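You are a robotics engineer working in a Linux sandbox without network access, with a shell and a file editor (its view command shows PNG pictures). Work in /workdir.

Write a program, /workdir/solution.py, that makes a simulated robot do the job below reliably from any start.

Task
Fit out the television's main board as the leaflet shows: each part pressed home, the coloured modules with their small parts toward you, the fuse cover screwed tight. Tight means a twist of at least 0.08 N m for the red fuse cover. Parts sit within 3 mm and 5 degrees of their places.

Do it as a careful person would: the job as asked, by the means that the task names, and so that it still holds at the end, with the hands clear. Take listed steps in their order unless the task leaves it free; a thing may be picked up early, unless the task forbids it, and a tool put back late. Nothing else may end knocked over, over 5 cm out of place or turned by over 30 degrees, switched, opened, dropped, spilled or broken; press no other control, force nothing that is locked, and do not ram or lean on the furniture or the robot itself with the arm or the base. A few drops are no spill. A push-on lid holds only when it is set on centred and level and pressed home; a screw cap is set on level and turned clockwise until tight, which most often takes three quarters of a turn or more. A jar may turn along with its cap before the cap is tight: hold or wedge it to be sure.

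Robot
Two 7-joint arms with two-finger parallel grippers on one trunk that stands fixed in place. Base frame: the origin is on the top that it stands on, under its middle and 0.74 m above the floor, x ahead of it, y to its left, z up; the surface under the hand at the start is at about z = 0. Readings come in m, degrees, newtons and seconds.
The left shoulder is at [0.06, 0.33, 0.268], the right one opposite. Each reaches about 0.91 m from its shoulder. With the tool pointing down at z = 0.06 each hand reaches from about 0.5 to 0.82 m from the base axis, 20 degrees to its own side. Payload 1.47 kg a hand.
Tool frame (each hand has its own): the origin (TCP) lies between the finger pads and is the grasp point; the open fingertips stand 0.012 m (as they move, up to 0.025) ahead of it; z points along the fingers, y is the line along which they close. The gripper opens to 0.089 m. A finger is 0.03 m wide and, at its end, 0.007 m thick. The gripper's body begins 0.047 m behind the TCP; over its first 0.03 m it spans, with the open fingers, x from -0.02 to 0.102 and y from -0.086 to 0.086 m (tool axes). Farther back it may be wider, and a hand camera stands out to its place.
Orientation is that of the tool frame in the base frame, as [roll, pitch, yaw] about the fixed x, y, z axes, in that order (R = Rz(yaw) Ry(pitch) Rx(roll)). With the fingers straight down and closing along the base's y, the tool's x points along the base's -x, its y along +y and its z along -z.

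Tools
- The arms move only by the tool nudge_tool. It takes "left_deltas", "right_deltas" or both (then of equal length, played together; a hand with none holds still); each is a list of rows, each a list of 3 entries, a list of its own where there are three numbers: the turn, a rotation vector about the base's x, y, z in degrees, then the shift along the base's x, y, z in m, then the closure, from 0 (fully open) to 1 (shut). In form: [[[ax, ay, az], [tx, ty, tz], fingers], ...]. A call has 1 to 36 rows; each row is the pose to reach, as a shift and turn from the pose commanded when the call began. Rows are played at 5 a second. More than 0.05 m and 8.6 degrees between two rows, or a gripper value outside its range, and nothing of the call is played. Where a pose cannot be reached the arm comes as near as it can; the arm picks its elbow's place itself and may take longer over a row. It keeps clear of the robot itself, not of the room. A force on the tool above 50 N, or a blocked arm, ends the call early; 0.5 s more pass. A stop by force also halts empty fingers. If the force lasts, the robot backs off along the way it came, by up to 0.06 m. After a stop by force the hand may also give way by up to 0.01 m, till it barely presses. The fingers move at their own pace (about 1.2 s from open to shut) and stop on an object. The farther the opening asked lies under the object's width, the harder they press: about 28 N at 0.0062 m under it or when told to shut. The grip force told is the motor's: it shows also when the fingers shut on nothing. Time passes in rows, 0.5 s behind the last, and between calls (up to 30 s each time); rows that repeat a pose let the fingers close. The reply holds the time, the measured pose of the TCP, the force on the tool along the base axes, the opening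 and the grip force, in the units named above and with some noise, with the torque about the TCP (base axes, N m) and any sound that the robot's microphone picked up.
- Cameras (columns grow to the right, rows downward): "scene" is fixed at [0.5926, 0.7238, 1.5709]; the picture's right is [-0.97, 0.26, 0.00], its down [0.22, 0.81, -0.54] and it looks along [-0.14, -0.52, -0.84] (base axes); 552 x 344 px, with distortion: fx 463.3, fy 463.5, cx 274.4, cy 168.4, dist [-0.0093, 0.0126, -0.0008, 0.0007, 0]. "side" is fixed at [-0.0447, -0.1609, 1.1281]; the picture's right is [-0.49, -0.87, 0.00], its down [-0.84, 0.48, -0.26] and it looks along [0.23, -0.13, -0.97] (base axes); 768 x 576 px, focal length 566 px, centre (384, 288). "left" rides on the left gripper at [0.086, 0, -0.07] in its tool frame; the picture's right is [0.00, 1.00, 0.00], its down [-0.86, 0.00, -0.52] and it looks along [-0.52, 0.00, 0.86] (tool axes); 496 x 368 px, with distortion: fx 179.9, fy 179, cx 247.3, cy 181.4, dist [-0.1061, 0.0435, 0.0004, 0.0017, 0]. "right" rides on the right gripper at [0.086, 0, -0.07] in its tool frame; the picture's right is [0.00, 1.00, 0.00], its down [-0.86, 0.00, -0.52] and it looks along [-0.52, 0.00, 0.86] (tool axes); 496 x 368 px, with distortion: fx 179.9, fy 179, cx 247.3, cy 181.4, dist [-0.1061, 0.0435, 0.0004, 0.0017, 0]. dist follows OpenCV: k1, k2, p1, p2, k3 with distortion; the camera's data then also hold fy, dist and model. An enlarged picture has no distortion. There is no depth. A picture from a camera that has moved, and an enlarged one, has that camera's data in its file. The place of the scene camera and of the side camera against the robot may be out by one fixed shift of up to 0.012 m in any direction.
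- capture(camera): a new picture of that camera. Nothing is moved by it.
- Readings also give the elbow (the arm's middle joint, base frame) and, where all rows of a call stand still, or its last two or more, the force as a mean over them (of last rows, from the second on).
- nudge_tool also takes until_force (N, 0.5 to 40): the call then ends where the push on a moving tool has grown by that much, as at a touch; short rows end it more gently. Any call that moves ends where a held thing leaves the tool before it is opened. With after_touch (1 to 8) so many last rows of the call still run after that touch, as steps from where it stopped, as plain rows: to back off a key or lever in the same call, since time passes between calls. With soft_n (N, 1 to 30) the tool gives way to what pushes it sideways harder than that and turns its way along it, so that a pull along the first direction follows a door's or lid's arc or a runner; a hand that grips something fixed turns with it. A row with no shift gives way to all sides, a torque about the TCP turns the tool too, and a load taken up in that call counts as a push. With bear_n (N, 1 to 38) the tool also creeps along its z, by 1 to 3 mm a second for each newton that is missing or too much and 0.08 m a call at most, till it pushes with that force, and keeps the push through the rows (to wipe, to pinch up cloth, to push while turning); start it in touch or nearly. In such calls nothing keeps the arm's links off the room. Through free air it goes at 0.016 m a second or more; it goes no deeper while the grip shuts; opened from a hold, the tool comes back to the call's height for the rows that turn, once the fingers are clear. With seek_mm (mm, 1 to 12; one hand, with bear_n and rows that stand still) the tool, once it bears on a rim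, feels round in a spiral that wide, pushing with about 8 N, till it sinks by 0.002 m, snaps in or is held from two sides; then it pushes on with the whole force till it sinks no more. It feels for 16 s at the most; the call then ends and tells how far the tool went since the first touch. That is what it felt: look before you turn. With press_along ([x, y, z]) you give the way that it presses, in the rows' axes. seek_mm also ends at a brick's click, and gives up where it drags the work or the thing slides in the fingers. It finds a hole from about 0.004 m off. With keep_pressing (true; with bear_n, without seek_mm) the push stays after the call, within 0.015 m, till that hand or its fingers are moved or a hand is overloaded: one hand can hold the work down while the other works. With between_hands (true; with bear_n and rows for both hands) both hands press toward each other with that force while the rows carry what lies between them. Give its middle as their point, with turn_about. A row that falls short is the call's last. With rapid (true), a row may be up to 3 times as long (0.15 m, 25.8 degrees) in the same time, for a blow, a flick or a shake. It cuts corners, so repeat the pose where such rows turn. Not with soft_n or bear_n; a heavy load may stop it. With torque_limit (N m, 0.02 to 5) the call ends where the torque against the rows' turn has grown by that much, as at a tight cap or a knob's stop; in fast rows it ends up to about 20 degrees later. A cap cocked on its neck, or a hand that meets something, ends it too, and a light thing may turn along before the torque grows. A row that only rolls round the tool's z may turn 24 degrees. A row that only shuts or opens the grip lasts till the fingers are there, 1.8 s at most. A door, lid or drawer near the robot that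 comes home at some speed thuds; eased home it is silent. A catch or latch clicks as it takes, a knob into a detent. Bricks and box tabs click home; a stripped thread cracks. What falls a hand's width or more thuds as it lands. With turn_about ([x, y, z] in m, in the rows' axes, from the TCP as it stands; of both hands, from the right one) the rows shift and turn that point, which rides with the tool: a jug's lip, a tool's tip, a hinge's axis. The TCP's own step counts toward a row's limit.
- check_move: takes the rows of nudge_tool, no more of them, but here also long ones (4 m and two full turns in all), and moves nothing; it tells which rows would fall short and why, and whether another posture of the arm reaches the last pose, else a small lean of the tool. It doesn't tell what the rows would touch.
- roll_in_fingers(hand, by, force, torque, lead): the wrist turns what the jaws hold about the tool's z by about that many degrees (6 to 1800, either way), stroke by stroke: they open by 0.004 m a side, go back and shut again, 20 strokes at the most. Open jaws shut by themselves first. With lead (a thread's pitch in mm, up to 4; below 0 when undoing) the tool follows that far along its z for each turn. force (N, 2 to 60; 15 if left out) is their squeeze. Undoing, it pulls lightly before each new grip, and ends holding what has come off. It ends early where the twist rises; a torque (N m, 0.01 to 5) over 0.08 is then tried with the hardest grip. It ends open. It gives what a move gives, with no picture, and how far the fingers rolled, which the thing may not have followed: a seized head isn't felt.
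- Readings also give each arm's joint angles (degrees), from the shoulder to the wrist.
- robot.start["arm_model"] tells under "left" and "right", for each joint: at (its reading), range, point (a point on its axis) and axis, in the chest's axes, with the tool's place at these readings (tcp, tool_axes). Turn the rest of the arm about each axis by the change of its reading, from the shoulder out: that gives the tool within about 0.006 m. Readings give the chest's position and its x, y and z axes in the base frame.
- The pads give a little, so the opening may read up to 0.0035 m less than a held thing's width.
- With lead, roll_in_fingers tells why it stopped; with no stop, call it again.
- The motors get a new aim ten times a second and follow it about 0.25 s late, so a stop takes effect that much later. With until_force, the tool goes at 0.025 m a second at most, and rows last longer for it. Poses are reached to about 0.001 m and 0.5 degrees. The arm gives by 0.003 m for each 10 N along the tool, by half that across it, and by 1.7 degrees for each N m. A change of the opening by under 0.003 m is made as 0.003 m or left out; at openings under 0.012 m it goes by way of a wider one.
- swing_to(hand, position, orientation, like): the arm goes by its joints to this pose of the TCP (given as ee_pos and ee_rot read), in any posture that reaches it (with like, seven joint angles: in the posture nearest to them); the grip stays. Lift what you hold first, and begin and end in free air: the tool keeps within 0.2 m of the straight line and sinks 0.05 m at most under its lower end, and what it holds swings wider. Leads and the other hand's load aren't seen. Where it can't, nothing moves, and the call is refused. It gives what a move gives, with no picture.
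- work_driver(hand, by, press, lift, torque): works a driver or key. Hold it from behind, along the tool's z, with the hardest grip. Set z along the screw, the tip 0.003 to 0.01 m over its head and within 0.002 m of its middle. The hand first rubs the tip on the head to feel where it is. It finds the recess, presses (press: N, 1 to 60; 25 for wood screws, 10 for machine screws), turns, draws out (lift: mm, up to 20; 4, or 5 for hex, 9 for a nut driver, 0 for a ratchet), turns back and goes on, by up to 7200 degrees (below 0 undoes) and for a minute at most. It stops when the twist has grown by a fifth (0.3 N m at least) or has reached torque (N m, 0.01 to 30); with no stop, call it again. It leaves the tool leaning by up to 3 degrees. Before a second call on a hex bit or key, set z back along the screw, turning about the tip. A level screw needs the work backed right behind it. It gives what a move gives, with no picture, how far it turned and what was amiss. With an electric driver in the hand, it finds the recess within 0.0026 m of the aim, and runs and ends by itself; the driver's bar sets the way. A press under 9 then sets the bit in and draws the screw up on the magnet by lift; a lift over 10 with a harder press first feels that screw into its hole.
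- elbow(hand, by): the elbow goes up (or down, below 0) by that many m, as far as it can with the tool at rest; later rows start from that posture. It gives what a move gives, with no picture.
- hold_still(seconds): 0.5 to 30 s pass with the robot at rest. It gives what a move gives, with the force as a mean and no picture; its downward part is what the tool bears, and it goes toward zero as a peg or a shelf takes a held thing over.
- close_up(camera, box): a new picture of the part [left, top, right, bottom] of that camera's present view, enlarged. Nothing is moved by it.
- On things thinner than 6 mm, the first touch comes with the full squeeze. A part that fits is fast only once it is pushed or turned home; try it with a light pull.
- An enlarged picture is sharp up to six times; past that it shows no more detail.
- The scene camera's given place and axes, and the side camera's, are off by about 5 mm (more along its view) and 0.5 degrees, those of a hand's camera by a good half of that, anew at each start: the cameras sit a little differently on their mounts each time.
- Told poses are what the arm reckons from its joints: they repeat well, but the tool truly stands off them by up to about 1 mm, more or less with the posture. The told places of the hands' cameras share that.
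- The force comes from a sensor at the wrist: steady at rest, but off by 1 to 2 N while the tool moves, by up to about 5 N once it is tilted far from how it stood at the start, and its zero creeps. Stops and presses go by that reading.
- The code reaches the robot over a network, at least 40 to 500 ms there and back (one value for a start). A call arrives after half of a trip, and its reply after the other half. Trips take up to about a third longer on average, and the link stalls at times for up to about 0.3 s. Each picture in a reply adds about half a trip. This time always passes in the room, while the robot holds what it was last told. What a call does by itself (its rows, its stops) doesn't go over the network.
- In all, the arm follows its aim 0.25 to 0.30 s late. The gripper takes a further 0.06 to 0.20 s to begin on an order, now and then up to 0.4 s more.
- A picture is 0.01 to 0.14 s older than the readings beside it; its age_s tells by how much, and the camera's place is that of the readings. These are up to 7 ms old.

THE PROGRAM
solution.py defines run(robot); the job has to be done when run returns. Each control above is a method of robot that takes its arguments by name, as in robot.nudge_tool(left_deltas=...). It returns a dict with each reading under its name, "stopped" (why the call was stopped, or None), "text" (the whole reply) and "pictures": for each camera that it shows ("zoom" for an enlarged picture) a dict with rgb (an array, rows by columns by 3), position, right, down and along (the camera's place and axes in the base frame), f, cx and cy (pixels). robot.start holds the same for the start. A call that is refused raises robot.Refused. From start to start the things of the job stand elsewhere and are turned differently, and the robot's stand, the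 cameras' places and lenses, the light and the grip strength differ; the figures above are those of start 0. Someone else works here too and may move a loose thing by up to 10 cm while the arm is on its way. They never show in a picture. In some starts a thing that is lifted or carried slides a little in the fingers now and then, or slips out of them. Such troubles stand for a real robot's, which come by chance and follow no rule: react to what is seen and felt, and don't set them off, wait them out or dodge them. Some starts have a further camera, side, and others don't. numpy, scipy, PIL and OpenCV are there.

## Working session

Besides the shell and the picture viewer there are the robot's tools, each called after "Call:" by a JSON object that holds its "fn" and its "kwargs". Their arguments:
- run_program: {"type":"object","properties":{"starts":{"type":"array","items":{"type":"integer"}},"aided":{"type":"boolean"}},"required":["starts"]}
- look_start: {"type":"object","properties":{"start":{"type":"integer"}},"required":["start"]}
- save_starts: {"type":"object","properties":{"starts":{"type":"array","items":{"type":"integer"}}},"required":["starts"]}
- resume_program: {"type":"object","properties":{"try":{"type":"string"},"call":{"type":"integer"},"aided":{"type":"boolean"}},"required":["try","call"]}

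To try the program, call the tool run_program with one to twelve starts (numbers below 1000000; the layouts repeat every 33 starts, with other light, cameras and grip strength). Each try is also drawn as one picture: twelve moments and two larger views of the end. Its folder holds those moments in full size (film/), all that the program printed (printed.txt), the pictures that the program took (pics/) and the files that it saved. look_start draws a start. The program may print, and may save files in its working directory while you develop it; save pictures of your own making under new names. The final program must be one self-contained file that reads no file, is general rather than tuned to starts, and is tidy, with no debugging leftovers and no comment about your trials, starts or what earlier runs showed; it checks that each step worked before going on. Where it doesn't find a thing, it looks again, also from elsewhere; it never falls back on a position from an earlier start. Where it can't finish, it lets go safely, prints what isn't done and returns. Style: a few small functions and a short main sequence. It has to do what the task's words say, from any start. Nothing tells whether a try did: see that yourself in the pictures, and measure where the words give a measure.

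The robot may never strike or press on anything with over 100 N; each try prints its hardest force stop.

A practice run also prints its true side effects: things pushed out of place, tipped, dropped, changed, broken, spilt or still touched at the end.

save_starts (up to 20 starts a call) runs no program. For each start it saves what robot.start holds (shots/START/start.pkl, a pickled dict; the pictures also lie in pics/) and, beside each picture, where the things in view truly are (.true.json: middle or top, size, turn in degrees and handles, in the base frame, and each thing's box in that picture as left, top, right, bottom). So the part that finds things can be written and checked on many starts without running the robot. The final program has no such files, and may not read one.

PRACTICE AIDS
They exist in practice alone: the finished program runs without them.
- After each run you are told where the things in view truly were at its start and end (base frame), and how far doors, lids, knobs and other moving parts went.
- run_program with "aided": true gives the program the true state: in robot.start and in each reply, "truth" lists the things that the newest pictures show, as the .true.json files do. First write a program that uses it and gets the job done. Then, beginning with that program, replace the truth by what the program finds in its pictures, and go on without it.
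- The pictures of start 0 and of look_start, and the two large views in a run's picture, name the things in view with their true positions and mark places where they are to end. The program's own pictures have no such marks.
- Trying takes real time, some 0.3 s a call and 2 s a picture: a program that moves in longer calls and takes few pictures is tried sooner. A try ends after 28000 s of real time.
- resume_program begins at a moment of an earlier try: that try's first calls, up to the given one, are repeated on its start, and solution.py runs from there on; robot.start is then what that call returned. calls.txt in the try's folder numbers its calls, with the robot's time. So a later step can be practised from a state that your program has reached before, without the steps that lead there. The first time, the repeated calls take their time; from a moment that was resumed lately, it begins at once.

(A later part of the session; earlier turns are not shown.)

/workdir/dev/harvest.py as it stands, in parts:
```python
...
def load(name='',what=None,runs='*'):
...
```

```bash
cd /workdir; cat src/75_fasten.py src/80_job.py src/90_main.py; echo ------; cat dev/hooks.py dev/keep.py dev/build.py dev/edit.py dev/s13.py dev/t33.py dev/harvest.py
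```

```text
# ---------------------------------------------------------------- making a part fast

FITTED = np.array([3 * MM, 3 * MM, 5])      # how far a part may be from its seat: across, in height and in degrees


def socket_sight(cell, arm, seat):
    sight = Sight(cell.view(arm, around(seat[:3, 3] + 8 * MM * Z, 70 * MM)), cell.bodies(arm.part))
    sight.add([(arm.part.kind.solids, arm.tcp @ inverse(arm.grasp.tool))])
    return sight


def line_up(cell, arm, seat, sights):
    """Bring the part just over its socket; returns the tool's height once the part is home."""
    kind = arm.part.kind
    height = (kind.mouth - kind.seat) * MM
    arm.feel_way(raised(seat @ arm.grasp.tool, height + 14 * MM))
    check_hold(cell, arm)
    leeway = spread(1.2, 0.15, pivot=seat[:3, 3] - cell.board[:3, 3])
    board, support = align(BOARD, cell.board, [*sights, socket_sight(cell, arm, seat)], leeway, (2, 1, 0.6))
    if support < BARELY_SEEN:
        raise Setback(f"the socket for the {kind.name} isn't to be seen")
    home = pose(apply(board @ inverse(cell.board), seat[:3, 3]), seat[:3, :3]) @ arm.grasp.tool
    arm.feel_way(raised(home, height + 4 * MM))
    arm.slide(raised(home, height + 3 * MM))
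    return home[2, 3]


def press(arm, rest, floor, force):
    """Push on in small steps, yielding sideways, till a snap, that force or that height; then take the push off."""
    start, ordered = arm.tcp[:3, 3], np.zeros(3)
    while not arm.snapped and arm.force[2] - rest[2] < force and arm.tcp[2, 3] > floor:
        step = (0.25 * MM * (arm.force - rest) + 0.6 * (start - arm.tcp[:3, 3])) * [1, 1, 0] - 2 * MM * Z
        arm.shift(step)
        ordered += step
        if arm.stopped:
            return
    arm.shift(arm.tcp[:3, 3] - start - ordered)


def screw_home(arm, home):
    """Turn the cover clockwise; tells whether it came tight well down its thread. If not, it is taken off again."""
    cover, arm.part = arm.part, None
    for _ in range(3):
        arm.call("roll_in_fingers", hand=arm.side, by=1500, force=20, torque=0.14, lead=2)
        if arm.stopped:
            break
    tight = "torque asked for" in (arm.stopped or "") and arm.tcp[2, 3] < home + 2 * MM
    if not tight:
        arm.call("roll_in_fingers", hand=arm.side, by=-1500, force=20, lead=-2)
        arm.set_opening(0)
    arm.part = cover
    return tight


def insert(cell, arm, put):
    """Carry the part to its socket and make it fast there; every second try feels round for the socket."""
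    part, kind = arm.part, arm.part.kind
    cell.travel(arm, put.joints)
    sights, arm.snapped = [socket_sight(cell, arm, put.pose)], False
    for attempt in range(4):
        home = line_up(cell, arm, put.pose, sights)
        rest = touch_down(arm, home - 3 * MM, 2 * MM)
        if attempt % 2 and kind is not COVER:
            arm.play([np.zeros(6)] * 2, bear_n=10, seek_mm=4, press_along=[0, 0, -1])
        press(arm, rest, home - 3 * MM, kind.push)
        left = arm.tcp[2, 3] - home
        if kind is COVER:
            done = left < 10 * MM and screw_home(arm, home)
        elif kind.snaps:
            done = arm.snapped or (attempt >= (3 if kind in MODULES.values() else 1) and left < (kind.mouth - kind.seat - 1) * MM)
        else:
            done = left < 2.5 * MM
        if done:
            let_go(cell, arm, put.opening, rest)
            part.pose = put.pose
            part.home = arm.snapped if kind.snaps else looks_seated(cell, arm, part)
            return
    raise Setback(f"the {kind.name} doesn't go in")


def misfit(kind, T, seat):
    """How far a pose is from the seat: across and in height, and in degrees."""
    T = unspun(kind, T, seat)
    step = min((step_between(seat @ spin, T) for spin in kind.spins), key=lambda step: step[3:] @ step[3:])
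    return np.array([np.linalg.norm(step[:2]), abs(step[2]), np.degrees(np.linalg.norm(step[3:]))])


def looks_seated(cell, arm, part):
    """Whether the hand's camera, from where it is, sees the part in the place where it should be."""
    sights = [sight_of(cell, arm, part)]
    T, support = align(part.kind.solids, part.pose, sights, spread([1, 1, 2], 2), (2.5, 1.2, 0.8))
    return support > BARELY_SEEN and colours_agree(part.kind, T, sights) and (misfit(part.kind, T, part.pose) < FITTED).all()


def press_with_fingertips(cell, part, seat):
    """Press home a part that stands in its socket; tells whether it went all the way."""
    hand, top, options = hand_balls(0.0), apply(seat, 2 * part.kind.middle) + tip_ahead(0) * Z, []
    for arm, yaw in itertools.product(cell.arms, range(0, 360, 30)):
        T, obstacles = pose(top) @ turn(Z, yaw) @ DOWN, cell.obstacles(arm, cell.hulls(but=part))
        if obstacles.hand_gaps([T], hand)[0] > 2 * MM:
            if reach := reachable(arm.side, [aloft(T, hand), T], hand, obstacles, arm.joints):
                options.append((*reach, arm, T))
    if not options:
        return False
    _, joints, arm, T = min(options, key=lambda option: option[0])
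    cell.travel(arm, joints)
    arm.set_opening(0)
    arm.feel_way(raised(T, part.pose[2, 3] - seat[2, 3] + 6 * MM))
    arm.snapped = False
    press(arm, touch_down(arm, top[2] - 3 * MM, 2 * MM), top[2] - 3 * MM, part.kind.push + 3)
    down = arm.snapped or abs(arm.tcp[2, 3] - top[2]) < 2 * MM
    cell.rise(arm)
    return down
# ---------------------------------------------------------------- the job

def carry(cell, part, move, seat, whim):
    """Take the part and bring it where the move ends, or else somewhere safe; the hand is empty afterwards."""
    arm = move.arm
    take(cell, part, move)
    for attempt in range(1, 6):
        try:
            lift(cell, arm)
            return (set_down if move.stopovers else insert)(cell, arm, move.put)
        except Setback:
            if not arm.part:
                raise
            move = Planner(cell, part, seat, whim + attempt).move_on(arm, (0, 1, 2, ASIDE)[attempt // 2:]) or move
    let_go(cell, arm, arm.opening + 8 * MM, touch_down(arm, 0, 5 * MM))
    raise Setback(f"the {part.kind.name} can't be brought anywhere")


def make_room(cell, part, seat, whim):
    """Put aside a loose neighbour that hems the part in."""
    for other in sorted(cell.loose(), key=lambda other: np.linalg.norm(other.middle - part.middle))[1:4]:
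        if np.linalg.norm(other.middle - part.middle) < 0.13:
            inspect(cell, other)
            if move := Planner(cell, other, seat, whim).first_move([ASIDE]):
                return carry(cell, other, move, seat, whim)
    raise Setback(f"the {part.kind.name} can't be got at")


def fetch(cell, kind, seat, whim):
    """Bring a part of that kind home, in as many moves as it takes."""
    if not cell.loose(kind):
        cell.mistakes.clear()
        cell.parts.append(Part(kind, seat))     # it may have dropped into its socket
    part = min(cell.loose(kind), key=lambda part: np.linalg.norm(part.middle - seat[:3, 3]) + 0.3 * whim * RNG.random())
    pressed = kind is COVER
    for _ in range(8):
        inspect(cell, part)
        if not pressed and (misfit(kind, part.pose, seat) < [4 * MM, (kind.mouth - kind.seat + 1.5) * MM, 10]).all():
            pressed, part.home = True, press_with_fingertips(cell, part, seat)
        elif move := Planner(cell, part, seat, whim).first_move():
            carry(cell, part, move, seat, whim)
        else:
            make_room(cell, part, seat, whim)
        if part.home:
            part.pose = seat
            return
    raise Setback(f"the {kind.name} won't stay where it is put")


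def fit(cell, kind, seat):
    """Do one step of the leaflet; after a setback, look round afresh and try again."""
    for attempt in range(10):
        try:
            if attempt or not cell.loose(kind):
                survey(cell, kind, cell.busy.tcp[:3, 3])
            return fetch(cell, kind, seat, whim=0.3 * attempt)
        except Setback as setback:
            trouble = setback
    raise trouble


def get_bearings(cell):
    for _ in range(3):
        try:
            locate_bench(cell)
            for arm in cell.arms:
                calibrate(cell, arm)
            return
        except Setback as setback:
            trouble = setback
    raise trouble
def run(robot):
    cell, steps = Cell(robot), list(STEPS)
    try:
        get_bearings(cell)
        while steps:
            kind, at = steps[0]
            fit(cell, kind, cell.board @ pose(np.r_[at, kind.seat] * MM))
            steps.pop(0)
    except Setback as setback:
        print(f"Stopped: {setback}. Not fitted: {', '.join(kind.name for kind, _ in steps)}.")
    for arm in cell.arms:
        with suppress(Setback):
            cell.park(arm)
------
# dev only: logging and recording
import time,os,pickle,traceback,functools,re
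np.set_printoptions(precision=1,suppress=True,linewidth=220)
REPLAY=globals().get('REPLAY')
LOG=open('log.txt' if not REPLAY else '/tmp/replay.log','w'); NOW=[0,0]; TRUTH={}; TRACE=[]
START=int(os.getcwd().split('start')[-1]) if not REPLAY else REPLAY-132000
def P(*a): print('%4d %5.0f'%tuple(NOW),*a,file=LOG,flush=True)
def S6(A,B,axes=np.eye(3)): s=step_between(A,B); return np.r_[s[:3]@axes*1e3,np.degrees(s[3:]@axes)]
def PS(T,k): return '%s z%s y%s'%(apply(T,k.middle)*1e3,(T[:3,2]*100).round().astype(int),(T[:3,1]*100).round().astype(int))
class Recorder:
    def __init__(s,robot):
        s.r=robot; s.Refused=robot.Refused; s.start=robot.start; s.f=open('rec.pkl','wb') if not REPLAY else None; s.dump(('start',{},s.slim(robot.start,True)))
    def slim(s,r,all=False):
        r=dict(r); r['pictures']={k:{**p,'rgb':cv2.imencode('.png',p['rgb'])[1]} for k,p in r.get('pictures',{}).items() if all or k=='zoom'} if s.f else {}
        return r
    def dump(s,x):
        if s.f: pickle.dump(x,s.f); s.f.flush()
    def __getattr__(s,name):
        def f(**kw):
            try: r=getattr(s.r,name)(**kw)
            except s.Refused as e:
                NOW[0]+=1; s.dump((name,kw,str(e))); P('   REFUSED',name,str(e)[:150]); raise
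            NOW[0]+=1; NOW[1]=r.get('t',NOW[1]); s.dump((name,kw,s.slim(r)))
            TRUTH['last']=r.get('truth',[])
            h=[l for l in r.get('text','').split('\n') if l.startswith('heard') and l!='heard: snap']
            if h or (r.get('stopped') and 'as much as was asked' not in r['stopped']): P('   .',name,str(r.get('stopped'))[:75],h)
            if name=='roll_in_fingers' or 'seek_mm' in kw: P('   text',re.sub(r'\n(left|right|chest|t:)[^\n]*','','\n'+r['text']).replace('\n',' | ')[:300])
            return r
        return f
def near_truth(part):
    ts=[t for t in TRUTH.get('last',[]) if np.linalg.norm(np.array(t['centre'])-part.middle)<.02]
    return ' '.join('T[%s %s %s %s %s]'%(t['name'][:6],(part.middle-t['centre'])*1e3,t['yaw'],t['tilt'],t['foot_top_z']) for t in ts)
def wrap(name,after=None,before=None,owner=None):
    f=getattr(owner,name) if owner else globals()[name]
    def g(*a,**k):
        pre=before(*a,**k) if before else None; t=time.process_time()
        r=f(*a,**k)
        if after:
            m=after(r,pre,*a,**k)
            if m is not None: P(name+('(%.0fs)'%(time.process_time()-t))*(time.process_time()-t>1.5),m)
        return r
    setattr(owner,name,g) if owner else globals().__setitem__(name,g)
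ALIGNS=[]
wrap('align',lambda r,p,*a,**k:ALIGNS.append(r))
wrap('locate_bench',lambda r,p,c:'%s leaflet %s'%(c.board[:3,3]*1e3,(inverse(c.board)@c.leaflet)[:3,3]*1e3))
wrap('calibrate',lambda r,p,c,a:'%s mount %s board %s'%(a.side,S6(np.eye(4),a.mount),S6(np.eye(4),c.board)))
wrap('survey',lambda r,p,c,*a:'missing %s '%[k.name for k in missing(c)]+'; '.join('%s %s'%(q.kind.name[:6],(q.middle*1e3).round().astype(int)) for q in c.parts if not q.home))
wrap('pinpoint',lambda r,p,k,g,s,tumbled=False:'  %s %s sup %.2f gain %s%s'%(k.name,PS(r[0],k),r[1],judge(k.skin,r[0][None],s)[:,0].round(),' tumbled'*tumbled))
wrap('inspect',lambda r,p,c,q:'%s moved %s %s'%(q.kind.name,(q.middle-p)*1e3,near_truth(q)),lambda c,q:q.middle)
def _mv(m,p,s,*a,**k): return 'NONE' if not m else '%s stopovers %d cost %.1f lean %.0f/%.0f w %.1f open %.0f/%.0f tool %s to %s'%(m.arm.side,m.stopovers,m.put.cost+(m.take.cost if m.take else 0),lean_of(s.start@m.grasp.tool),lean_of(m.put.pose@m.grasp.tool),m.grasp.width*1e3,m.take.opening*1e3 if m.take else 0,m.put.opening*1e3,m.grasp.tool[:3,3]*1e3,m.put.pose[:3,3]*1e3)
wrap('first_move',_mv,owner=Planner); wrap('move_on',_mv,owner=Planner)
wrap('take',lambda r,p,c,q,m:'  sup %.2f refined %s opening %.1f'%(ALIGNS[-1][1],S6(p,q.pose),m.arm.opening*1e3),lambda c,q,m:q.pose)
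wrap('check_hold',lambda r,p,c,a:'  sup %s change %s z%s %s'%(' '.join('%.2f'%f[1] for f in ALIGNS[-4:]),S6(inverse(p),inverse(a.grasp.tool)),(a.part.pose[:3,2]*100).round().astype(int),near_truth(a.part)),lambda c,a:a.grasp.tool)
wrap('line_up',lambda r,p,c,a,seat,s:(TRACE.__setitem__(slice(None),[r]),'  sup %.2f socket %s'%(ALIGNS[-1][1],(apply(ALIGNS[-1][0]@inverse(c.board),seat[:3,3])-seat[:3,3])*1e3))[1])
wrap('touch_down',lambda r,p,a,fl,*x:'  by %s force %s over floor %.1f'%(S6(p,a.tcp)[:3],a.force-r,(a.tcp[2,3]-fl)*1e3),lambda a,*x:a.tcp)
STEPLOG=[]
wrap('shift',lambda r,p,a,by:STEPLOG.append((a.tcp[:3,3],a.force)),owner=Arm)
wrap('press',lambda r,p,a,rest,fl,f:'  %s %s xy %s left %s'%('SNAP' if a.snapped else 'nosnap',' '.join('%.1f:%.0f'%((x[2]-fl)*1e3-3,F[2]-rest[2]) for x,F in STEPLOG),(a.tcp[:2,3]-p[:2,3])*1e3,a.force-rest),lambda a,*x:(STEPLOG.clear(),a.tcp)[1])
wrap('screw_home',lambda r,p,a,h:'%s left %.1f'%(r,(a.tcp[2,3]-h)*1e3))
wrap('looks_seated',lambda r,p,c,a,q:'  %s sup %.2f misfit %s %s'%(r,ALIGNS[-1][1],misfit(q.kind,ALIGNS[-1][0],q.pose)*[1e3,1e3,1],near_truth(q)))
wrap('press_with_fingertips',lambda r,p,*a:str(r))
wrap('insert',lambda r,p,c,a,put:(p.kind.snaps and looks_seated(c,a,p),'RESULT %s %s'%(p.kind.name,p.home))[1],lambda c,a,put:a.part)
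wrap('fit',None,lambda c,k,s:P('==== STEP',sum(q.home for q in c.parts),k.name))
_init=Setback.__init__
def _sb(s,m): _init(s,m); P('SETBACK',m)
Setback.__init__=_sb
_run=run
def run(robot):
    t0=time.time()
    try: _run(Recorder(robot))
    except Exception: P(traceback.format_exc())
    finally: P('END wall %.0f cpu %.0f'%(time.time()-t0,time.process_time()))
# dev only: keeps the close sights in sights.pkl
def keep_sights(G,path):
    out=open(path,'wb'); last=[]
    def png(a): return cv2.imencode('.png',a)[1]
    def pack(s):
        v=s.view
        if not hasattr(s,'packed'): s.packed=dict(rgb=png(v.rgb.astype(np.uint8)),pose=v.pose,f=v.f,centre=v.centre,wood=v.wood,depth=png((np.minimum(s.depth,6)*1e4).astype(np.uint16).reshape(v.rows,-1)),colour=png(s.colour.astype(np.uint8).reshape(v.rows,-1)))
        return s.packed
    def add(what,kind,T,sights,**k): pickle.dump(dict(what=what,kind=kind.name,pose=T,sights=[pack(s) for s in sights],call=G['NOW'][0],truth=G['TRUTH'].get('last'),**k),out); out.flush()
    f=G['sight_of']
    def g(*a,**k): last[:]=last[-1:]+[f(*a,**k)]; return last[-1]
    G['sight_of']=g
    p=G['pinpoint']
    def q(kind,guesses,sights,*a,**k):
        r=p(kind,guesses,sights,*a,**k)
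        if not a and not k: add('free',kind,r[0],sights,support=r[1],guess=guesses[0])
        return r
    G['pinpoint']=q
    c=G['check_hold']
    def h(cell,arm,*a,**k):
        exp=arm.tcp@G['inverse'](arm.grasp.tool); r=c(cell,arm,*a,**k); add('held',arm.part.kind,arm.part.pose,last[-1:],guess=exp,tcp=arm.tcp); return r
    G['check_hold']=h
    l=G['looks_seated']
    def m(cell,arm,part):
        r=l(cell,arm,part); add('seat',part.kind,part.pose,last[-1:],ok=r); return r
    G['looks_seated']=m
if 'REPLAY' in globals() and not REPLAY: keep_sights(globals(),'sights.pkl')
import sys,glob
files=sorted(glob.glob('/workdir/src/[0-9]*.py'))+sys.argv[1:]
open('/workdir/solution.py','w').write('\n\n'.join(open(f).read().rstrip()+'\n' for f in files))
def sub(f,a,b):
    s=open('/workdir/src/'+f).read(); assert s.count(a)==1,(f,a,s.count(a)); open('/workdir/src/'+f,'w').write(s.replace(a,b))
def between(f,a,b,new):
    s=open('/workdir/src/'+f).read(); i=s.index(a); j=s.index(b,i) if b else len(s); open('/workdir/src/'+f,'w').write(s[:i]+new+s[j:])
# survey only, with every look kept
OUT=open('looks.pkl','wb')
def _ts(r,p,cell,view,floor,kinds,rests):
    pickle.dump(dict(rgb=cv2.imencode('.png',view.rgb.astype(np.uint8))[1],pose=view.pose,f=view.f,centre=view.centre,wood=view.wood,arms=[(a.side,a.joints,a.tcp,a.opening) for a in cell.arms],board=cell.board,leaflet=cell.leaflet,truth=TRUTH['last'],call=NOW[0],rack=len(floor)<9),OUT); OUT.flush()
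    return 'missing %d %s'%(len(missing(cell)),[(q.kind.name[:6],near_truth(q)[:28]) for q in cell.parts if q not in p])
wrap('take_stock',_ts,lambda cell,*a:list(cell.parts))
def _run(robot):
    cell=Cell(robot); get_bearings(cell); survey(cell,STEPS[0][0],cell.board[:3,3])
    P('FINAL',[k.name for k in missing(cell)]); pickle.dump([(q.kind.name,q.pose) for q in cell.parts],open('parts.pkl','wb'))
from harvest import *
def test(g):
    k=KINDS[g['kind']]; ss=[unpack(d) for d in g['sights']]; t=truth_of(g); guess=Part(k,g['guess']); log=[]
    p0=pinpoint
    def pp(kind,*a):
        r=p0(kind,*a); ga=judge(kind.skin,r[0][None],ss)[:,0]; log.append((kind.name[:7],round(r[1],2),round(merit(kind,*r,ss),1),round(ga[0]),round(ga[0]/(ga[1]+1),1),round(ga[0]/len(ss)/kind.bulk,1))); return r
    G=recognise.__globals__; G['pinpoint']=pp; t0=time.process_time()
    z=apply(g['pose'],k.corners)[:,2].min(); r=recognise(list(KINDS.values()),guess,[guess.middle*[1,1,0]+Z*(0 if z<.004 else .006 if z<.012 else .029)],ss); G['pinpoint']=p0
    same=r and r.kind is k
    return g['run'],g['call'],k.name,bool(t),r.kind.name if r else None,misfit(k,r.pose,g['pose'])*[1e3,1e3,1] if same else None,[tuple(map(lambda x:x if isinstance(x,str) else float(x),l)) for l in log],time.process_time()-t0
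if __name__=='__main__':
    from multiprocessing import Pool
    D=load('','free',sys.argv[1]); R=Pool(2).map(test,D,4); pickle.dump(R,open('/tmp/R.pkl','wb'))
    print(len(R),'cpu',np.percentile([r[-1] for r in R],[50,100]))
    for r in R:
        if r[4]!=r[2] or (r[5]>[2,2,8]).any() or (not r[3] and max(l[1] for l in r[6])<.45): print(*r[:6],r[6][-6:] if r[4] or r[3] else '')
"""The close sights of recorded runs (runs/*/sights.pkl)."""
from core import *
from rec import *
def one(run):
    exec(open('dev/keep.py').read(),globals()); replay(run,patch=lambda G:keep_sights(G,f'runs/{run}/sights.pkl')); print(run,flush=True)
def unpack(d):
    v=View(dict(rgb=cv2.imdecode(d['rgb'],1),position=d['pose'][:3,3],right=d['pose'][:3,0],down=d['pose'][:3,1],along=d['pose'][:3,2],f=d['f'],cx=d['centre'][0],cy=d['centre'][1]),np.eye(4),d['wood'],[])
    s=Sight(v,[]); s.depth,s.colour=cv2.imdecode(d['depth'],-1).ravel()*1e-4,cv2.imdecode(d['colour'],-1).ravel().astype(int); v.sight=s; return s
def load(name='',what=None,runs='*'):
    out=[]
    for f in sorted(glob.glob(f'runs/{runs}/sights.pkl')):
        h=open(f,'rb')
        while True:
            try: g=pickle.load(h)
            except (EOFError,pickle.UnpicklingError): break
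            if g['kind'].startswith(name) and what in (None,g['what']): out.append(dict(g,run=f.split('/')[1]))
    return out
KINDS={k.name:k for k,_ in STEPS}
KEY={'flyback transformer':'flyback','power transformer':'power','fuse':'long fuse','fuse cover':'cover','tuner':'tuner'}
def truth_of(g):
    key=KEY.get(g['kind'],g['kind'].replace(' module',' plug')); mid=apply(g['pose'],KINDS[g['kind']].middle)
    ts=[t for t in g['truth'] or [] if key in t['name'] and np.linalg.norm(np.array(t['centre'])-mid)<.015]
    return ts[0] if ts else None
if __name__=='__main__': one(sys.argv[1])
```

```bash
cd /workdir; ls runs | tr '\n' ' ' | cut -c1-1500; echo; for r in runs/017*; do grep -E "STEP|press|touch_down" $r/log.txt | awk '/STEP/{k=$6" "$7} /touch_down/{t=$0} / press /{sub(/.*force/,"",t); sub(/.*press/,""); print k, "|", $0}' ; done | sort | cut -c1-170 | awk '{k=$1} k!=p{n=0} {p=k; n++} n<=5 || /nosnap/ && !/shield|fuse/'
```

```text
002_start1 004_start0 005_start0 006_start0 007_start0 008_start0 009_start0 010_start0 011_start0 011_start12 013_start0 013_start15 013_start18 013_start2 013_start21 013_start24 013_start25 013_start27 013_start3 013_start6 013_start8 013_start9 014_start0 014_start1 014_start2 014_start3 015_start10 015_start11 015_start6 015_start7 015_start8 015_start9 016_start12 016_start13 016_start14 016_start15 016_start16 016_start17 017_start0 017_start1 017_start2 017_start3 017_start4 017_start5 018_start0 019_start0 020_start1 020_start2 021_start0 021_start12 021_start15 021_start18 021_start2 021_start22 021_start26 021_start28 021_start30 021_start4 021_start6 021_start9 

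blue module |    SNAP 6.5:6 6.5:10 5.7:12 5.7:17 5.2:20 4.6:23 1.6:20 1.7:-1 xy [-0.3  0.2] left [ 0.9 -3.1 -0.8]
blue module |    SNAP 7.2:4 6.5:6 6.1:11 6.0:14 6.0:18 4.7:21 0.9:15 0.9:3 xy [-0.1  0.7] left [0.  0.8 3.2]
blue module |    SNAP 7.4:3 6.5:5 6.2:7 5.1:9 5.0:12 4.9:14 4.8:16 4.6:17 1.0:14 1.1:0 xy [-0.5  0.3] left [ 2.3 -0.9  0.5]
blue module |    SNAP 7.6:3 7.0:6 6.4:9 5.7:11 5.6:14 4.9:16 4.9:20 4.7:23 1.7:20 1.6:-2 xy [0.2 0.3] left [ 1.3 -0.5 -2.4]
blue module |    SNAP 7.6:3 7.1:5 6.5:8 6.2:10 5.7:12 5.4:15 5.4:17 5.1:20 4.9:22 0.9:18 0.9:-1 xy [0.1 1.4] left [ 1.6 -3.4 -1.2]
capacitor  |    SNAP 0.7:6 0.5:10 0.4:13 -0.3:18 -0.3:1 xy [-0.4 -0.2] left [0.1 0.5 0.6]
capacitor  |    SNAP 1.2:5 1.0:9 0.9:11 -0.0:16 -0.0:0 xy [ 0.  -0.7] left [ 2.8 -1.1  0. ]
capacitor  |    SNAP 1.4:5 1.2:11 0.1:12 0.1:0 xy [-0.4  0.2] left [0.  0.2 0.2]
capacitor  |    SNAP 1.4:5 1.3:10 1.2:15 1.2:16 0.1:19 0.1:0 xy [-0.1  0.5] left [0.9 1.1 0.4]
capacitor  |    SNAP 1.4:5 1.3:8 1.1:12 0.5:12 0.5:1 xy [0.1 0.6] left [0.2 0.9 0.6]
flyback transformer |    SNAP 7.2:3 6.4:6 5.7:10 4.8:12 4.4:14 3.5:19 0.5:14 0.5:2 xy [-0.3 -0.1] left [ 0.2 -0.5  1.5]
flyback transformer |    SNAP 7.3:4 6.8:8 6.3:11 6.2:13 5.2:16 4.7:20 3.9:24 0.7:18 0.7:1 xy [0.  0.3] left [0.1 0.2 1.4]
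flyback transformer |    SNAP 7.8:3 6.9:6 6.4:10 6.3:12 6.1:15 4.9:16 4.5:20 4.3:21 3.8:25 0.7:24 0.7:2 xy [ 0.  -0.5] left [0.6 0.6 1.7]
flyback transformer |    SNAP 8.2:3 7.6:6 6.9:10 5.9:13 5.4:15 4.9:17 1.7:15 1.6:0 xy [-0.2 -0.1] left [ 2.5 -0.5  0.5]
flyback transformer |    SNAP 8.5:4 8.0:6 7.1:10 6.9:13 6.0:17 5.5:20 5.0:24 1.8:19 1.8:-2 xy [-0.1 -0.2] left [ 4.  -0.3 -2.2]
fuse  |    nosnap 14.4:0 12.9:0 10.9:0 9.0:0 6.9:0 4.9:0 2.9:0 0.5:0 0.2:5 0.2:10 0.2:12 0.2:0 xy [ 0.3 -0.6] left [0.6 0.  0.3]
fuse  |    nosnap 15.0:0 12.9:-0 11.5:0 9.6:0 6.9:0 5.6:0 3.0:0 1.2:0 0.6:4 0.6:8 0.6:14 0.6:1 xy [ 0.1 -0.1] left [ 0.  -0.1  0.7]
fuse  |    nosnap 15.0:0 13.1:0 11.2:-0 9.0:0 7.0:0 5.0:0 3.0:0 1.0:0 0.7:5 0.7:8 0.6:13 0.6:0 xy [ 0.4 -0.1] left [0.1 0.  0.4]
fuse cover |    nosnap 2.9:1 2.9:4 2.9:-1 xy [-0.3  0.9] left [ 1.4  1.6 -0.6]
fuse cover |    nosnap 5.4:3 5.4:0 xy [-0.2 -0.4] left [-0.2 -0.3  0.2]
green module |    SNAP 10.1:3 9.9:4 9.1:7 8.8:9 8.8:10 8.6:13 7.8:14 7.7:17 7.6:19 7.5:22 7.5:25 7.2:26 7.1:30 6.9:30 2.1:26 2.2:-0 xy [-0.4  0.9] left [ 2.  -1.6 -0.4]
green module |    SNAP 7.0:3 6.3:5 5.9:9 5.6:14 4.7:18 4.2:21 0.8:18 0.8:-3 xy [-0.2  1.1] left [ 1.2 -2.2 -3. ]
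green module |    SNAP 7.1:4 6.6:6 6.1:10 5.2:12 5.2:18 4.7:19 4.6:22 0.9:18 1.0:0 xy [0.  0.8] left [-0.1  0.3  0.3]
green module |    SNAP 7.2:3 6.9:5 6.2:10 5.7:12 5.2:16 5.1:18 4.9:24 1.3:18 1.3:-0 xy [0.4 0.3] left [ 1.  -2.7 -0.5]
green module |    SNAP 7.9:3 6.4:6 6.0:10 5.9:12 4.7:15 4.6:20 1.2:15 1.2:0 xy [-0.2  0. ] left [ 0.1 -0.2  0.3]
heat sink |    SNAP 1.2:6 1.1:12 1.0:17 -0.1:18 -0.1:0 xy [-0.5  0.1] left [ 0.  -0.1  0. ]
heat sink |    SNAP 1.3:4 1.2:8 1.2:12 1.1:14 1.1:18 1.0:20 1.0:24 -0.0:26 -0.0:-1 xy [-0.2  0.2] left [ 3.2  0.7 -1. ]
heat sink |    SNAP 1.3:6 1.2:11 1.1:17 1.1:21 0.1:23 0.1:1 xy [-0.4  0.1] left [0.2 0.1 0.6]
heat sink |    SNAP 1.6:3 1.6:6 1.5:8 1.5:11 1.5:13 1.4:15 1.4:17 1.4:20 1.3:22 1.2:22 1.2:24 1.1:27 0.1:28 0.1:0 xy [-0.3  0.1] left [1.3 0.6 0.3]
heat sink |    SNAP 1.6:6 1.5:10 1.4:16 0.4:19 0.4:-1 xy [-0.2  0.2] left [ 2.7 -0.6 -0.7]
power transformer |    SNAP 8.8:2 8.0:6 7.6:8 6.9:14 6.7:16 5.7:19 5.3:22 4.8:25 1.5:20 1.6:-1 xy [-0.2  0.3] left [ 0.4 -0.1 -0.9]
power transformer |    SNAP 8.9:3 7.7:5 7.2:9 6.5:12 6.1:14 5.3:18 5.1:20 1.7:16 1.7:2 xy [-0.8  0. ] left [2.7 0.3 1.6]
power transformer |    SNAP 9.0:4 8.0:7 7.4:13 7.3:15 6.9:19 5.9:23 5.8:23 5.6:27 4.8:30 2.6:29 -1.7:23 -1.7:-1 xy [-0.2  0.2] left [ 1.8  0.3 -1. ]
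red module |    SNAP 11.7:-7 10.8:-4 10.8:-0 10.7:3 10.7:6 10.6:10 10.3:11 10.3:14 7.2:11 7.1:-7 xy [-0.7  1.9] left [ 0.6 -3.9 -7.4]
red module |    SNAP 6.3:5 6.3:9 6.0:13 5.9:15 5.9:18 4.4:20 4.3:24 1.6:22 1.7:-0 xy [ 0.1 -0.5] left [ 0.9 -1.1 -0.4]
red module |    SNAP 7.0:4 6.5:7 5.5:10 5.1:13 4.5:18 1.9:13 1.9:-0 xy [ 0.4 -0.4] left [ 0.7  0.  -0.1]
red module |    SNAP 7.1:4 6.7:6 6.2:9 5.2:11 4.2:15 4.0:20 1.1:17 1.1:1 xy [0.  0.4] left [-1.7 -1.7  1.1]
red module |    SNAP 7.5:3 6.7:6 6.3:9 6.0:10 5.1:12 5.0:15 4.9:18 4.8:21 1.3:17 1.3:-2 xy [-0.2  0.4] left [ 1.1 -2.9 -1.9]
red module |    nosnap 2.0:12 1.8:15 1.8:16 1.7:20 1.8:23 1.7:25 1.7:29 1.6:32 1.6:35 1.5:38 1.5:5 xy [ 0.7 -0.4] left [ 2.1 -2.8  5.4]
red module |    nosnap 8.2:4 8.2:8 8.1:12 8.2:15 8.1:17 8.1:20 7.8:22 7.7:24 7.1:27 7.0:30 6.8:33 6.7:34 6.6:38 6.6:43 6.3:-0 xy [-1.4 -1.6] left [-0.3  0.  -0.5]
relay  |    SNAP 5.8:6 5.4:9 5.1:12 4.3:15 3.7:18 3.4:21 0.3:18 0.3:-1 xy [ 0.4 -0.1] left [-0.1  3.9 -0.8]
relay  |    SNAP 6.5:3 5.7:5 4.9:9 4.2:10 3.7:14 2.9:17 0.3:14 0.3:-0 xy [0.5 1. ] left [ 0.5  0.1 -0.2]
relay  |    SNAP 8.0:3 6.9:6 6.3:11 5.7:12 4.8:16 4.0:20 1.4:16 1.4:-0 xy [-0.2  0.1] left [ 3.7 -1.5 -0.4]
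relay  |    SNAP 8.1:2 6.9:6 6.4:9 5.8:11 5.1:14 4.5:17 2.3:14 2.3:-3 xy [-0.1 -0.6] left [ 0.7  1.  -2.8]
relay  |    SNAP 8.4:4 7.5:6 7.2:10 6.9:13 6.7:15 5.4:17 5.1:22 4.5:25 1.5:20 1.5:0 xy [ 0.  -0.2] left [0.8 0.3 0. ]
shield can |    nosnap -0.0:0 -1.1:2 -1.1:5 -1.1:8 -1.2:12 -1.3:17 -1.4:18 -1.6:20 -1.3:1 xy [ 0.4 -0.3] left [0.5 0.3 1.1]
shield can |    nosnap -0.3:4 -0.3:7 -0.5:9 -0.5:11 -0.5:15 -0.6:17 -0.7:18 -0.8:18 -0.8:22 -0.4:1 xy [0.5 0. ] left [ 0.1 -0.2  1.3]
shield can |    nosnap -1.3:5 -1.3:9 -1.4:14 -1.5:18 -1.6:21 -1.4:1 xy [0.  0.1] left [-0.1  0.   0.9]
shield can |    nosnap 0.3:0 -0.8:1 -0.8:8 -0.8:12 -1.0:18 -1.2:20 -1.4:24 -1.3:1 xy [-0.3 -0.1] left [0.3 0.4 0.9]
shield can |    nosnap 0.9:1 -0.4:2 -0.4:8 -0.6:12 -0.6:15 -0.7:19 -0.9:22 -0.8:1 xy [-0.8 -0.4] left [0.7 2.3 0.8]
tuner  |    SNAP 6.6:3 6.0:7 5.6:10 5.5:16 5.0:19 1.5:12 1.5:-3 xy [0.2 0.1] left [ 1.  -1.1 -3.2]
tuner  |    SNAP 7.8:3 7.3:7 6.9:10 6.4:14 5.7:19 2.0:13 2.0:-3 xy [-0.1  0.5] left [ 1.  -1.3 -2.9]
tuner  |    SNAP 8.8:3 7.5:6 7.0:10 6.9:13 5.8:14 5.0:18 5.0:22 1.7:18 1.6:0 xy [-0.2  0.5] left [ 0.6 -0.1  0.2]
tuner  |    SNAP 9.0:3 8.5:6 8.4:7 7.2:9 6.8:11 6.1:14 6.0:16 3.4:14 3.4:-2 xy [ 0.2 -0.5] left [ 0.5 -3.9 -2.5]
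white module |    SNAP 3.3:10 0.8:10 0.8:8 xy [-0.7  0.1] left [-1.7  1.4  7.5]
white module |    SNAP 6.4:5 6.0:7 5.7:9 5.3:13 4.1:15 4.0:20 0.7:15 0.2:-3 xy [ 0.7 -0.1] left [ 1.8  0.5 -2.8]
white module |    SNAP 7.8:3 7.3:4 6.9:6 6.7:8 6.5:11 6.4:13 6.4:16 6.1:19 5.1:20 5.1:22 5.0:26 0.4:20 0.4:1 xy [0.3 1.4] left [ 0.7 -2.5  0.8]
white module |    SNAP 8.2:3 7.3:5 6.8:8 6.3:11 5.4:13 5.4:18 1.9:13 1.9:0 xy [-0.2 -0.6] left [ 0.8 -0.7  0.1]
white module |    SNAP 8.4:3 6.7:5 6.7:9 6.7:14 6.7:17 6.5:20 6.5:21 5.6:24 5.4:27 5.4:29 5.3:33 1.9:28 1.9:-2 xy [-0.6  0.7] left [ 2.7 -1.6 -2.4]
white module |    nosnap 9.0:5 9.0:9 8.9:12 8.6:16 8.6:20 8.5:21 7.8:24 7.8:29 7.7:32 7.7:34 7.6:38 7.4:0 xy [ 0.7 -1.4] left [0.  0.  0.1]
yellow module |    SNAP 10.3:3 10.1:6 9.3:8 9.1:10 8.8:13 7.9:14 7.9:17 5.8:16 4.1:16 4.0:-2 xy [-0.1 -0.5] left [ 2.4 -2.3 -2.1]
yellow module |    SNAP 7.0:3 6.5:7 5.9:9 4.4:11 4.3:13 1.8:12 1.9:-3 xy [-0.2  0.5] left [ 1.   0.5 -3.1]
yellow module |    SNAP 7.1:2 6.4:6 6.0:9 4.7:12 4.4:14 1.1:11 1.1:0 xy [ 0.1 -0.1] left [0.7 0.4 0.5]
yellow module |    SNAP 7.5:3 6.4:6 5.3:8 4.6:11 4.4:15 1.6:13 1.6:0 xy [-0.1 -0.3] left [ 0.4 -2.6  0.5]
yellow module |    SNAP 7.9:4 7.1:7 6.8:11 6.4:15 5.4:17 4.4:19 1.3:16 1.3:0 xy [0.5 0.1] left [1.9 0.2 0.5]
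```

```bash
cd /workdir; grep -h SETBACK runs/01[4-7]*/log.txt | cut -c12-90 | sort | uniq -c | sort -rn | head -30; python3 - <<'E'
import pickle,numpy as np
np.set_printoptions(precision=1,suppress=True,linewidth=220)
R=pickle.load(open('/tmp/R.pkl','rb'))
for r in R:
    if (r[3] and r[4]!=r[2]) or (r[5] is not None and (r[5]>[2,2,8]).any()): print(*r[:6],r[6][-4:])
E
```

```text
     56 SETBACK swing_to was refused: it found no way there; nothing moved
     18 SETBACK there is no white module where one seemed to be
      9 SETBACK there is no relay where one seemed to be
      9 SETBACK the left hand met something: None
      4 SETBACK there is no heat sink where one seemed to be
      4 SETBACK the right arm can't get there: swing_to was refused: it found no way th
      3 SETBACK there is no way to take the fuse
      3 SETBACK the left arm can't get there: swing_to was refused: it found no way the
      2 SETBACK the shield can didn't go home
      2 SETBACK the flyback transformer isn't where it was
      2 SETBACK the capacitor slipped out of the fingers
      1 SETBACK there is no way to take the tuner
      1 SETBACK there is no way to take the heat sink
      1 SETBACK the right hand met something: stopped in row 5 (right hand): the force 
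      1 SETBACK the right arm can't get there: no clear way
      1 SETBACK the relay slipped out of the fingers
      1 SETBACK the relay can't be got at
      1 SETBACK the left hand met something: stopped in row 1 (left hand): the force on
      1 SETBACK the left arm didn't arrive: stopped (left hand): the arm was blocked; t
      1 SETBACK the heat sink slipped out of the fingers
      1 SETBACK the heat sink isn't where it was
      1 SETBACK the flyback transformer slipped out of the fingers
017_start0 370 heat sink True None None [('heat si', 0.54, 3.9, 1853.0, 2.9, 1.3)]
017_start0 828 relay True None None [('relay', 0.4, 5.9, 5778.0, 3.8, 5.0), ('relay', 0.34, 5.6, 5837.0, 3.7, 5.1)]
017_start1 69 blue module True capacitor None [('blue mo', 0.39, 5.4, 9898.0, 3.0, 5.5), ('capacit', 0.29, 5.1, 9543.0, 3.1, 5.5), ('blue mo', 0.39, 5.4, 9874.0, 3.0, 5.5), ('capacit', 0.45, 5.7, 9538.0, 3.0, 5.5)]
017_start1 374 heat sink True None None [('heat si', 0.74, 4.6, 1636.0, 2.6, 1.1)]
017_start1 435 heat sink True None None [('heat si', 0.52, 3.8, 1830.0, 3.0, 1.3)]
017_start1 441 heat sink True None None [('heat si', 0.51, 3.9, 3865.0, 3.1, 1.3), ('heat si', 0.51, 3.9, 3865.0, 3.1, 1.3)]
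017_start1 919 white module True white module [7.2 0.7 9.6] [('tuner', 0.42, 3.4, 4123.0, 1.9, 1.6), ('white m', 0.34, 5.0, 9390.0, 2.8, 5.2), ('tuner', 0.23, 2.8, 4281.0, 2.1, 1.7), ('white m', 0.4, 5.2, 9468.0, 2.8, 5.3)]
017_start2 301 heat sink True None None [('heat si', 0.71, 4.4, 1674.0, 2.7, 1.2)]
017_start3 168 flyback transformer True flyback transformer [ 1.   1.2 34.7] [('power t', 0.18, 4.2, 13586.0, 3.1, 4.0), ('flyback', 0.42, 5.3, 17056.0, 3.2, 4.3), ('power t', 0.18, 4.5, 14211.0, 3.4, 4.2), ('flyback', 0.35, 5.1, 18926.0, 3.1, 4.8)]
017_start3 283 heat sink True None None [('heat si', 0.7, 4.5, 1825.0, 2.9, 1.3)]
017_start3 372 heat sink True None None [('heat si', 0.68, 4.4, 1795.0, 2.9, 1.2)]
017_start3 417 white module True white module [6.7 0.7 8.6] [('tuner', 0.41, 3.3, 3841.0, 1.8, 1.5), ('white m', 0.46, 5.4, 9153.0, 2.7, 5.1), ('tuner', 0.28, 2.1, 3760.0, 0.8, 1.5), ('white m', 0.39, 4.6, 8016.0, 2.3, 4.4)]
017_start4 286 heat sink True None None [('heat si', 0.48, 3.7, 1828.0, 2.9, 1.3), ('heat si', 0.48, 3.8, 1961.0, 3.1, 1.3)]
017_start4 684 heat sink True None None [('heat si', 0.59, 4.3, 1980.0, 3.2, 1.4)]
017_start4 729 white module True white module [6.8 0.8 9.1] [('white m', 0.45, 5.5, 9822.0, 2.9, 5.5), ('white m', 0.38, 5.4, 10093.0, 3.0, 5.6)]
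017_start5 357 flyback transformer True flyback transformer [ 0.   0.2 13.4] [('flyback', 0.44, 4.6, 13142.0, 2.4, 3.3), ('white m', 0.12, 3.7, 9483.0, 2.3, 5.3), ('power t', 0.08, 3.1, 10296.0, 2.5, 3.0), ('flyback', 0.52, 5.1, 13834.0, 2.7, 3.5)]
017_start5 503 heat sink True None None [('heat si', 0.6, 4.1, 1767.0, 2.8, 1.2)]
017_start5 1136 capacitor True None None [('blue mo', 0.34, 3.3, 3017.0, 2.2, 1.7), ('red mod', 0.34, 2.0, 1008.0, 0.8, 0.6), ('capacit', 0.73, 4.0, 1860.0, 1.2, 1.1), ('blue mo', 0.38, 3.7, 3224.0, 2.9, 1.8)]
```

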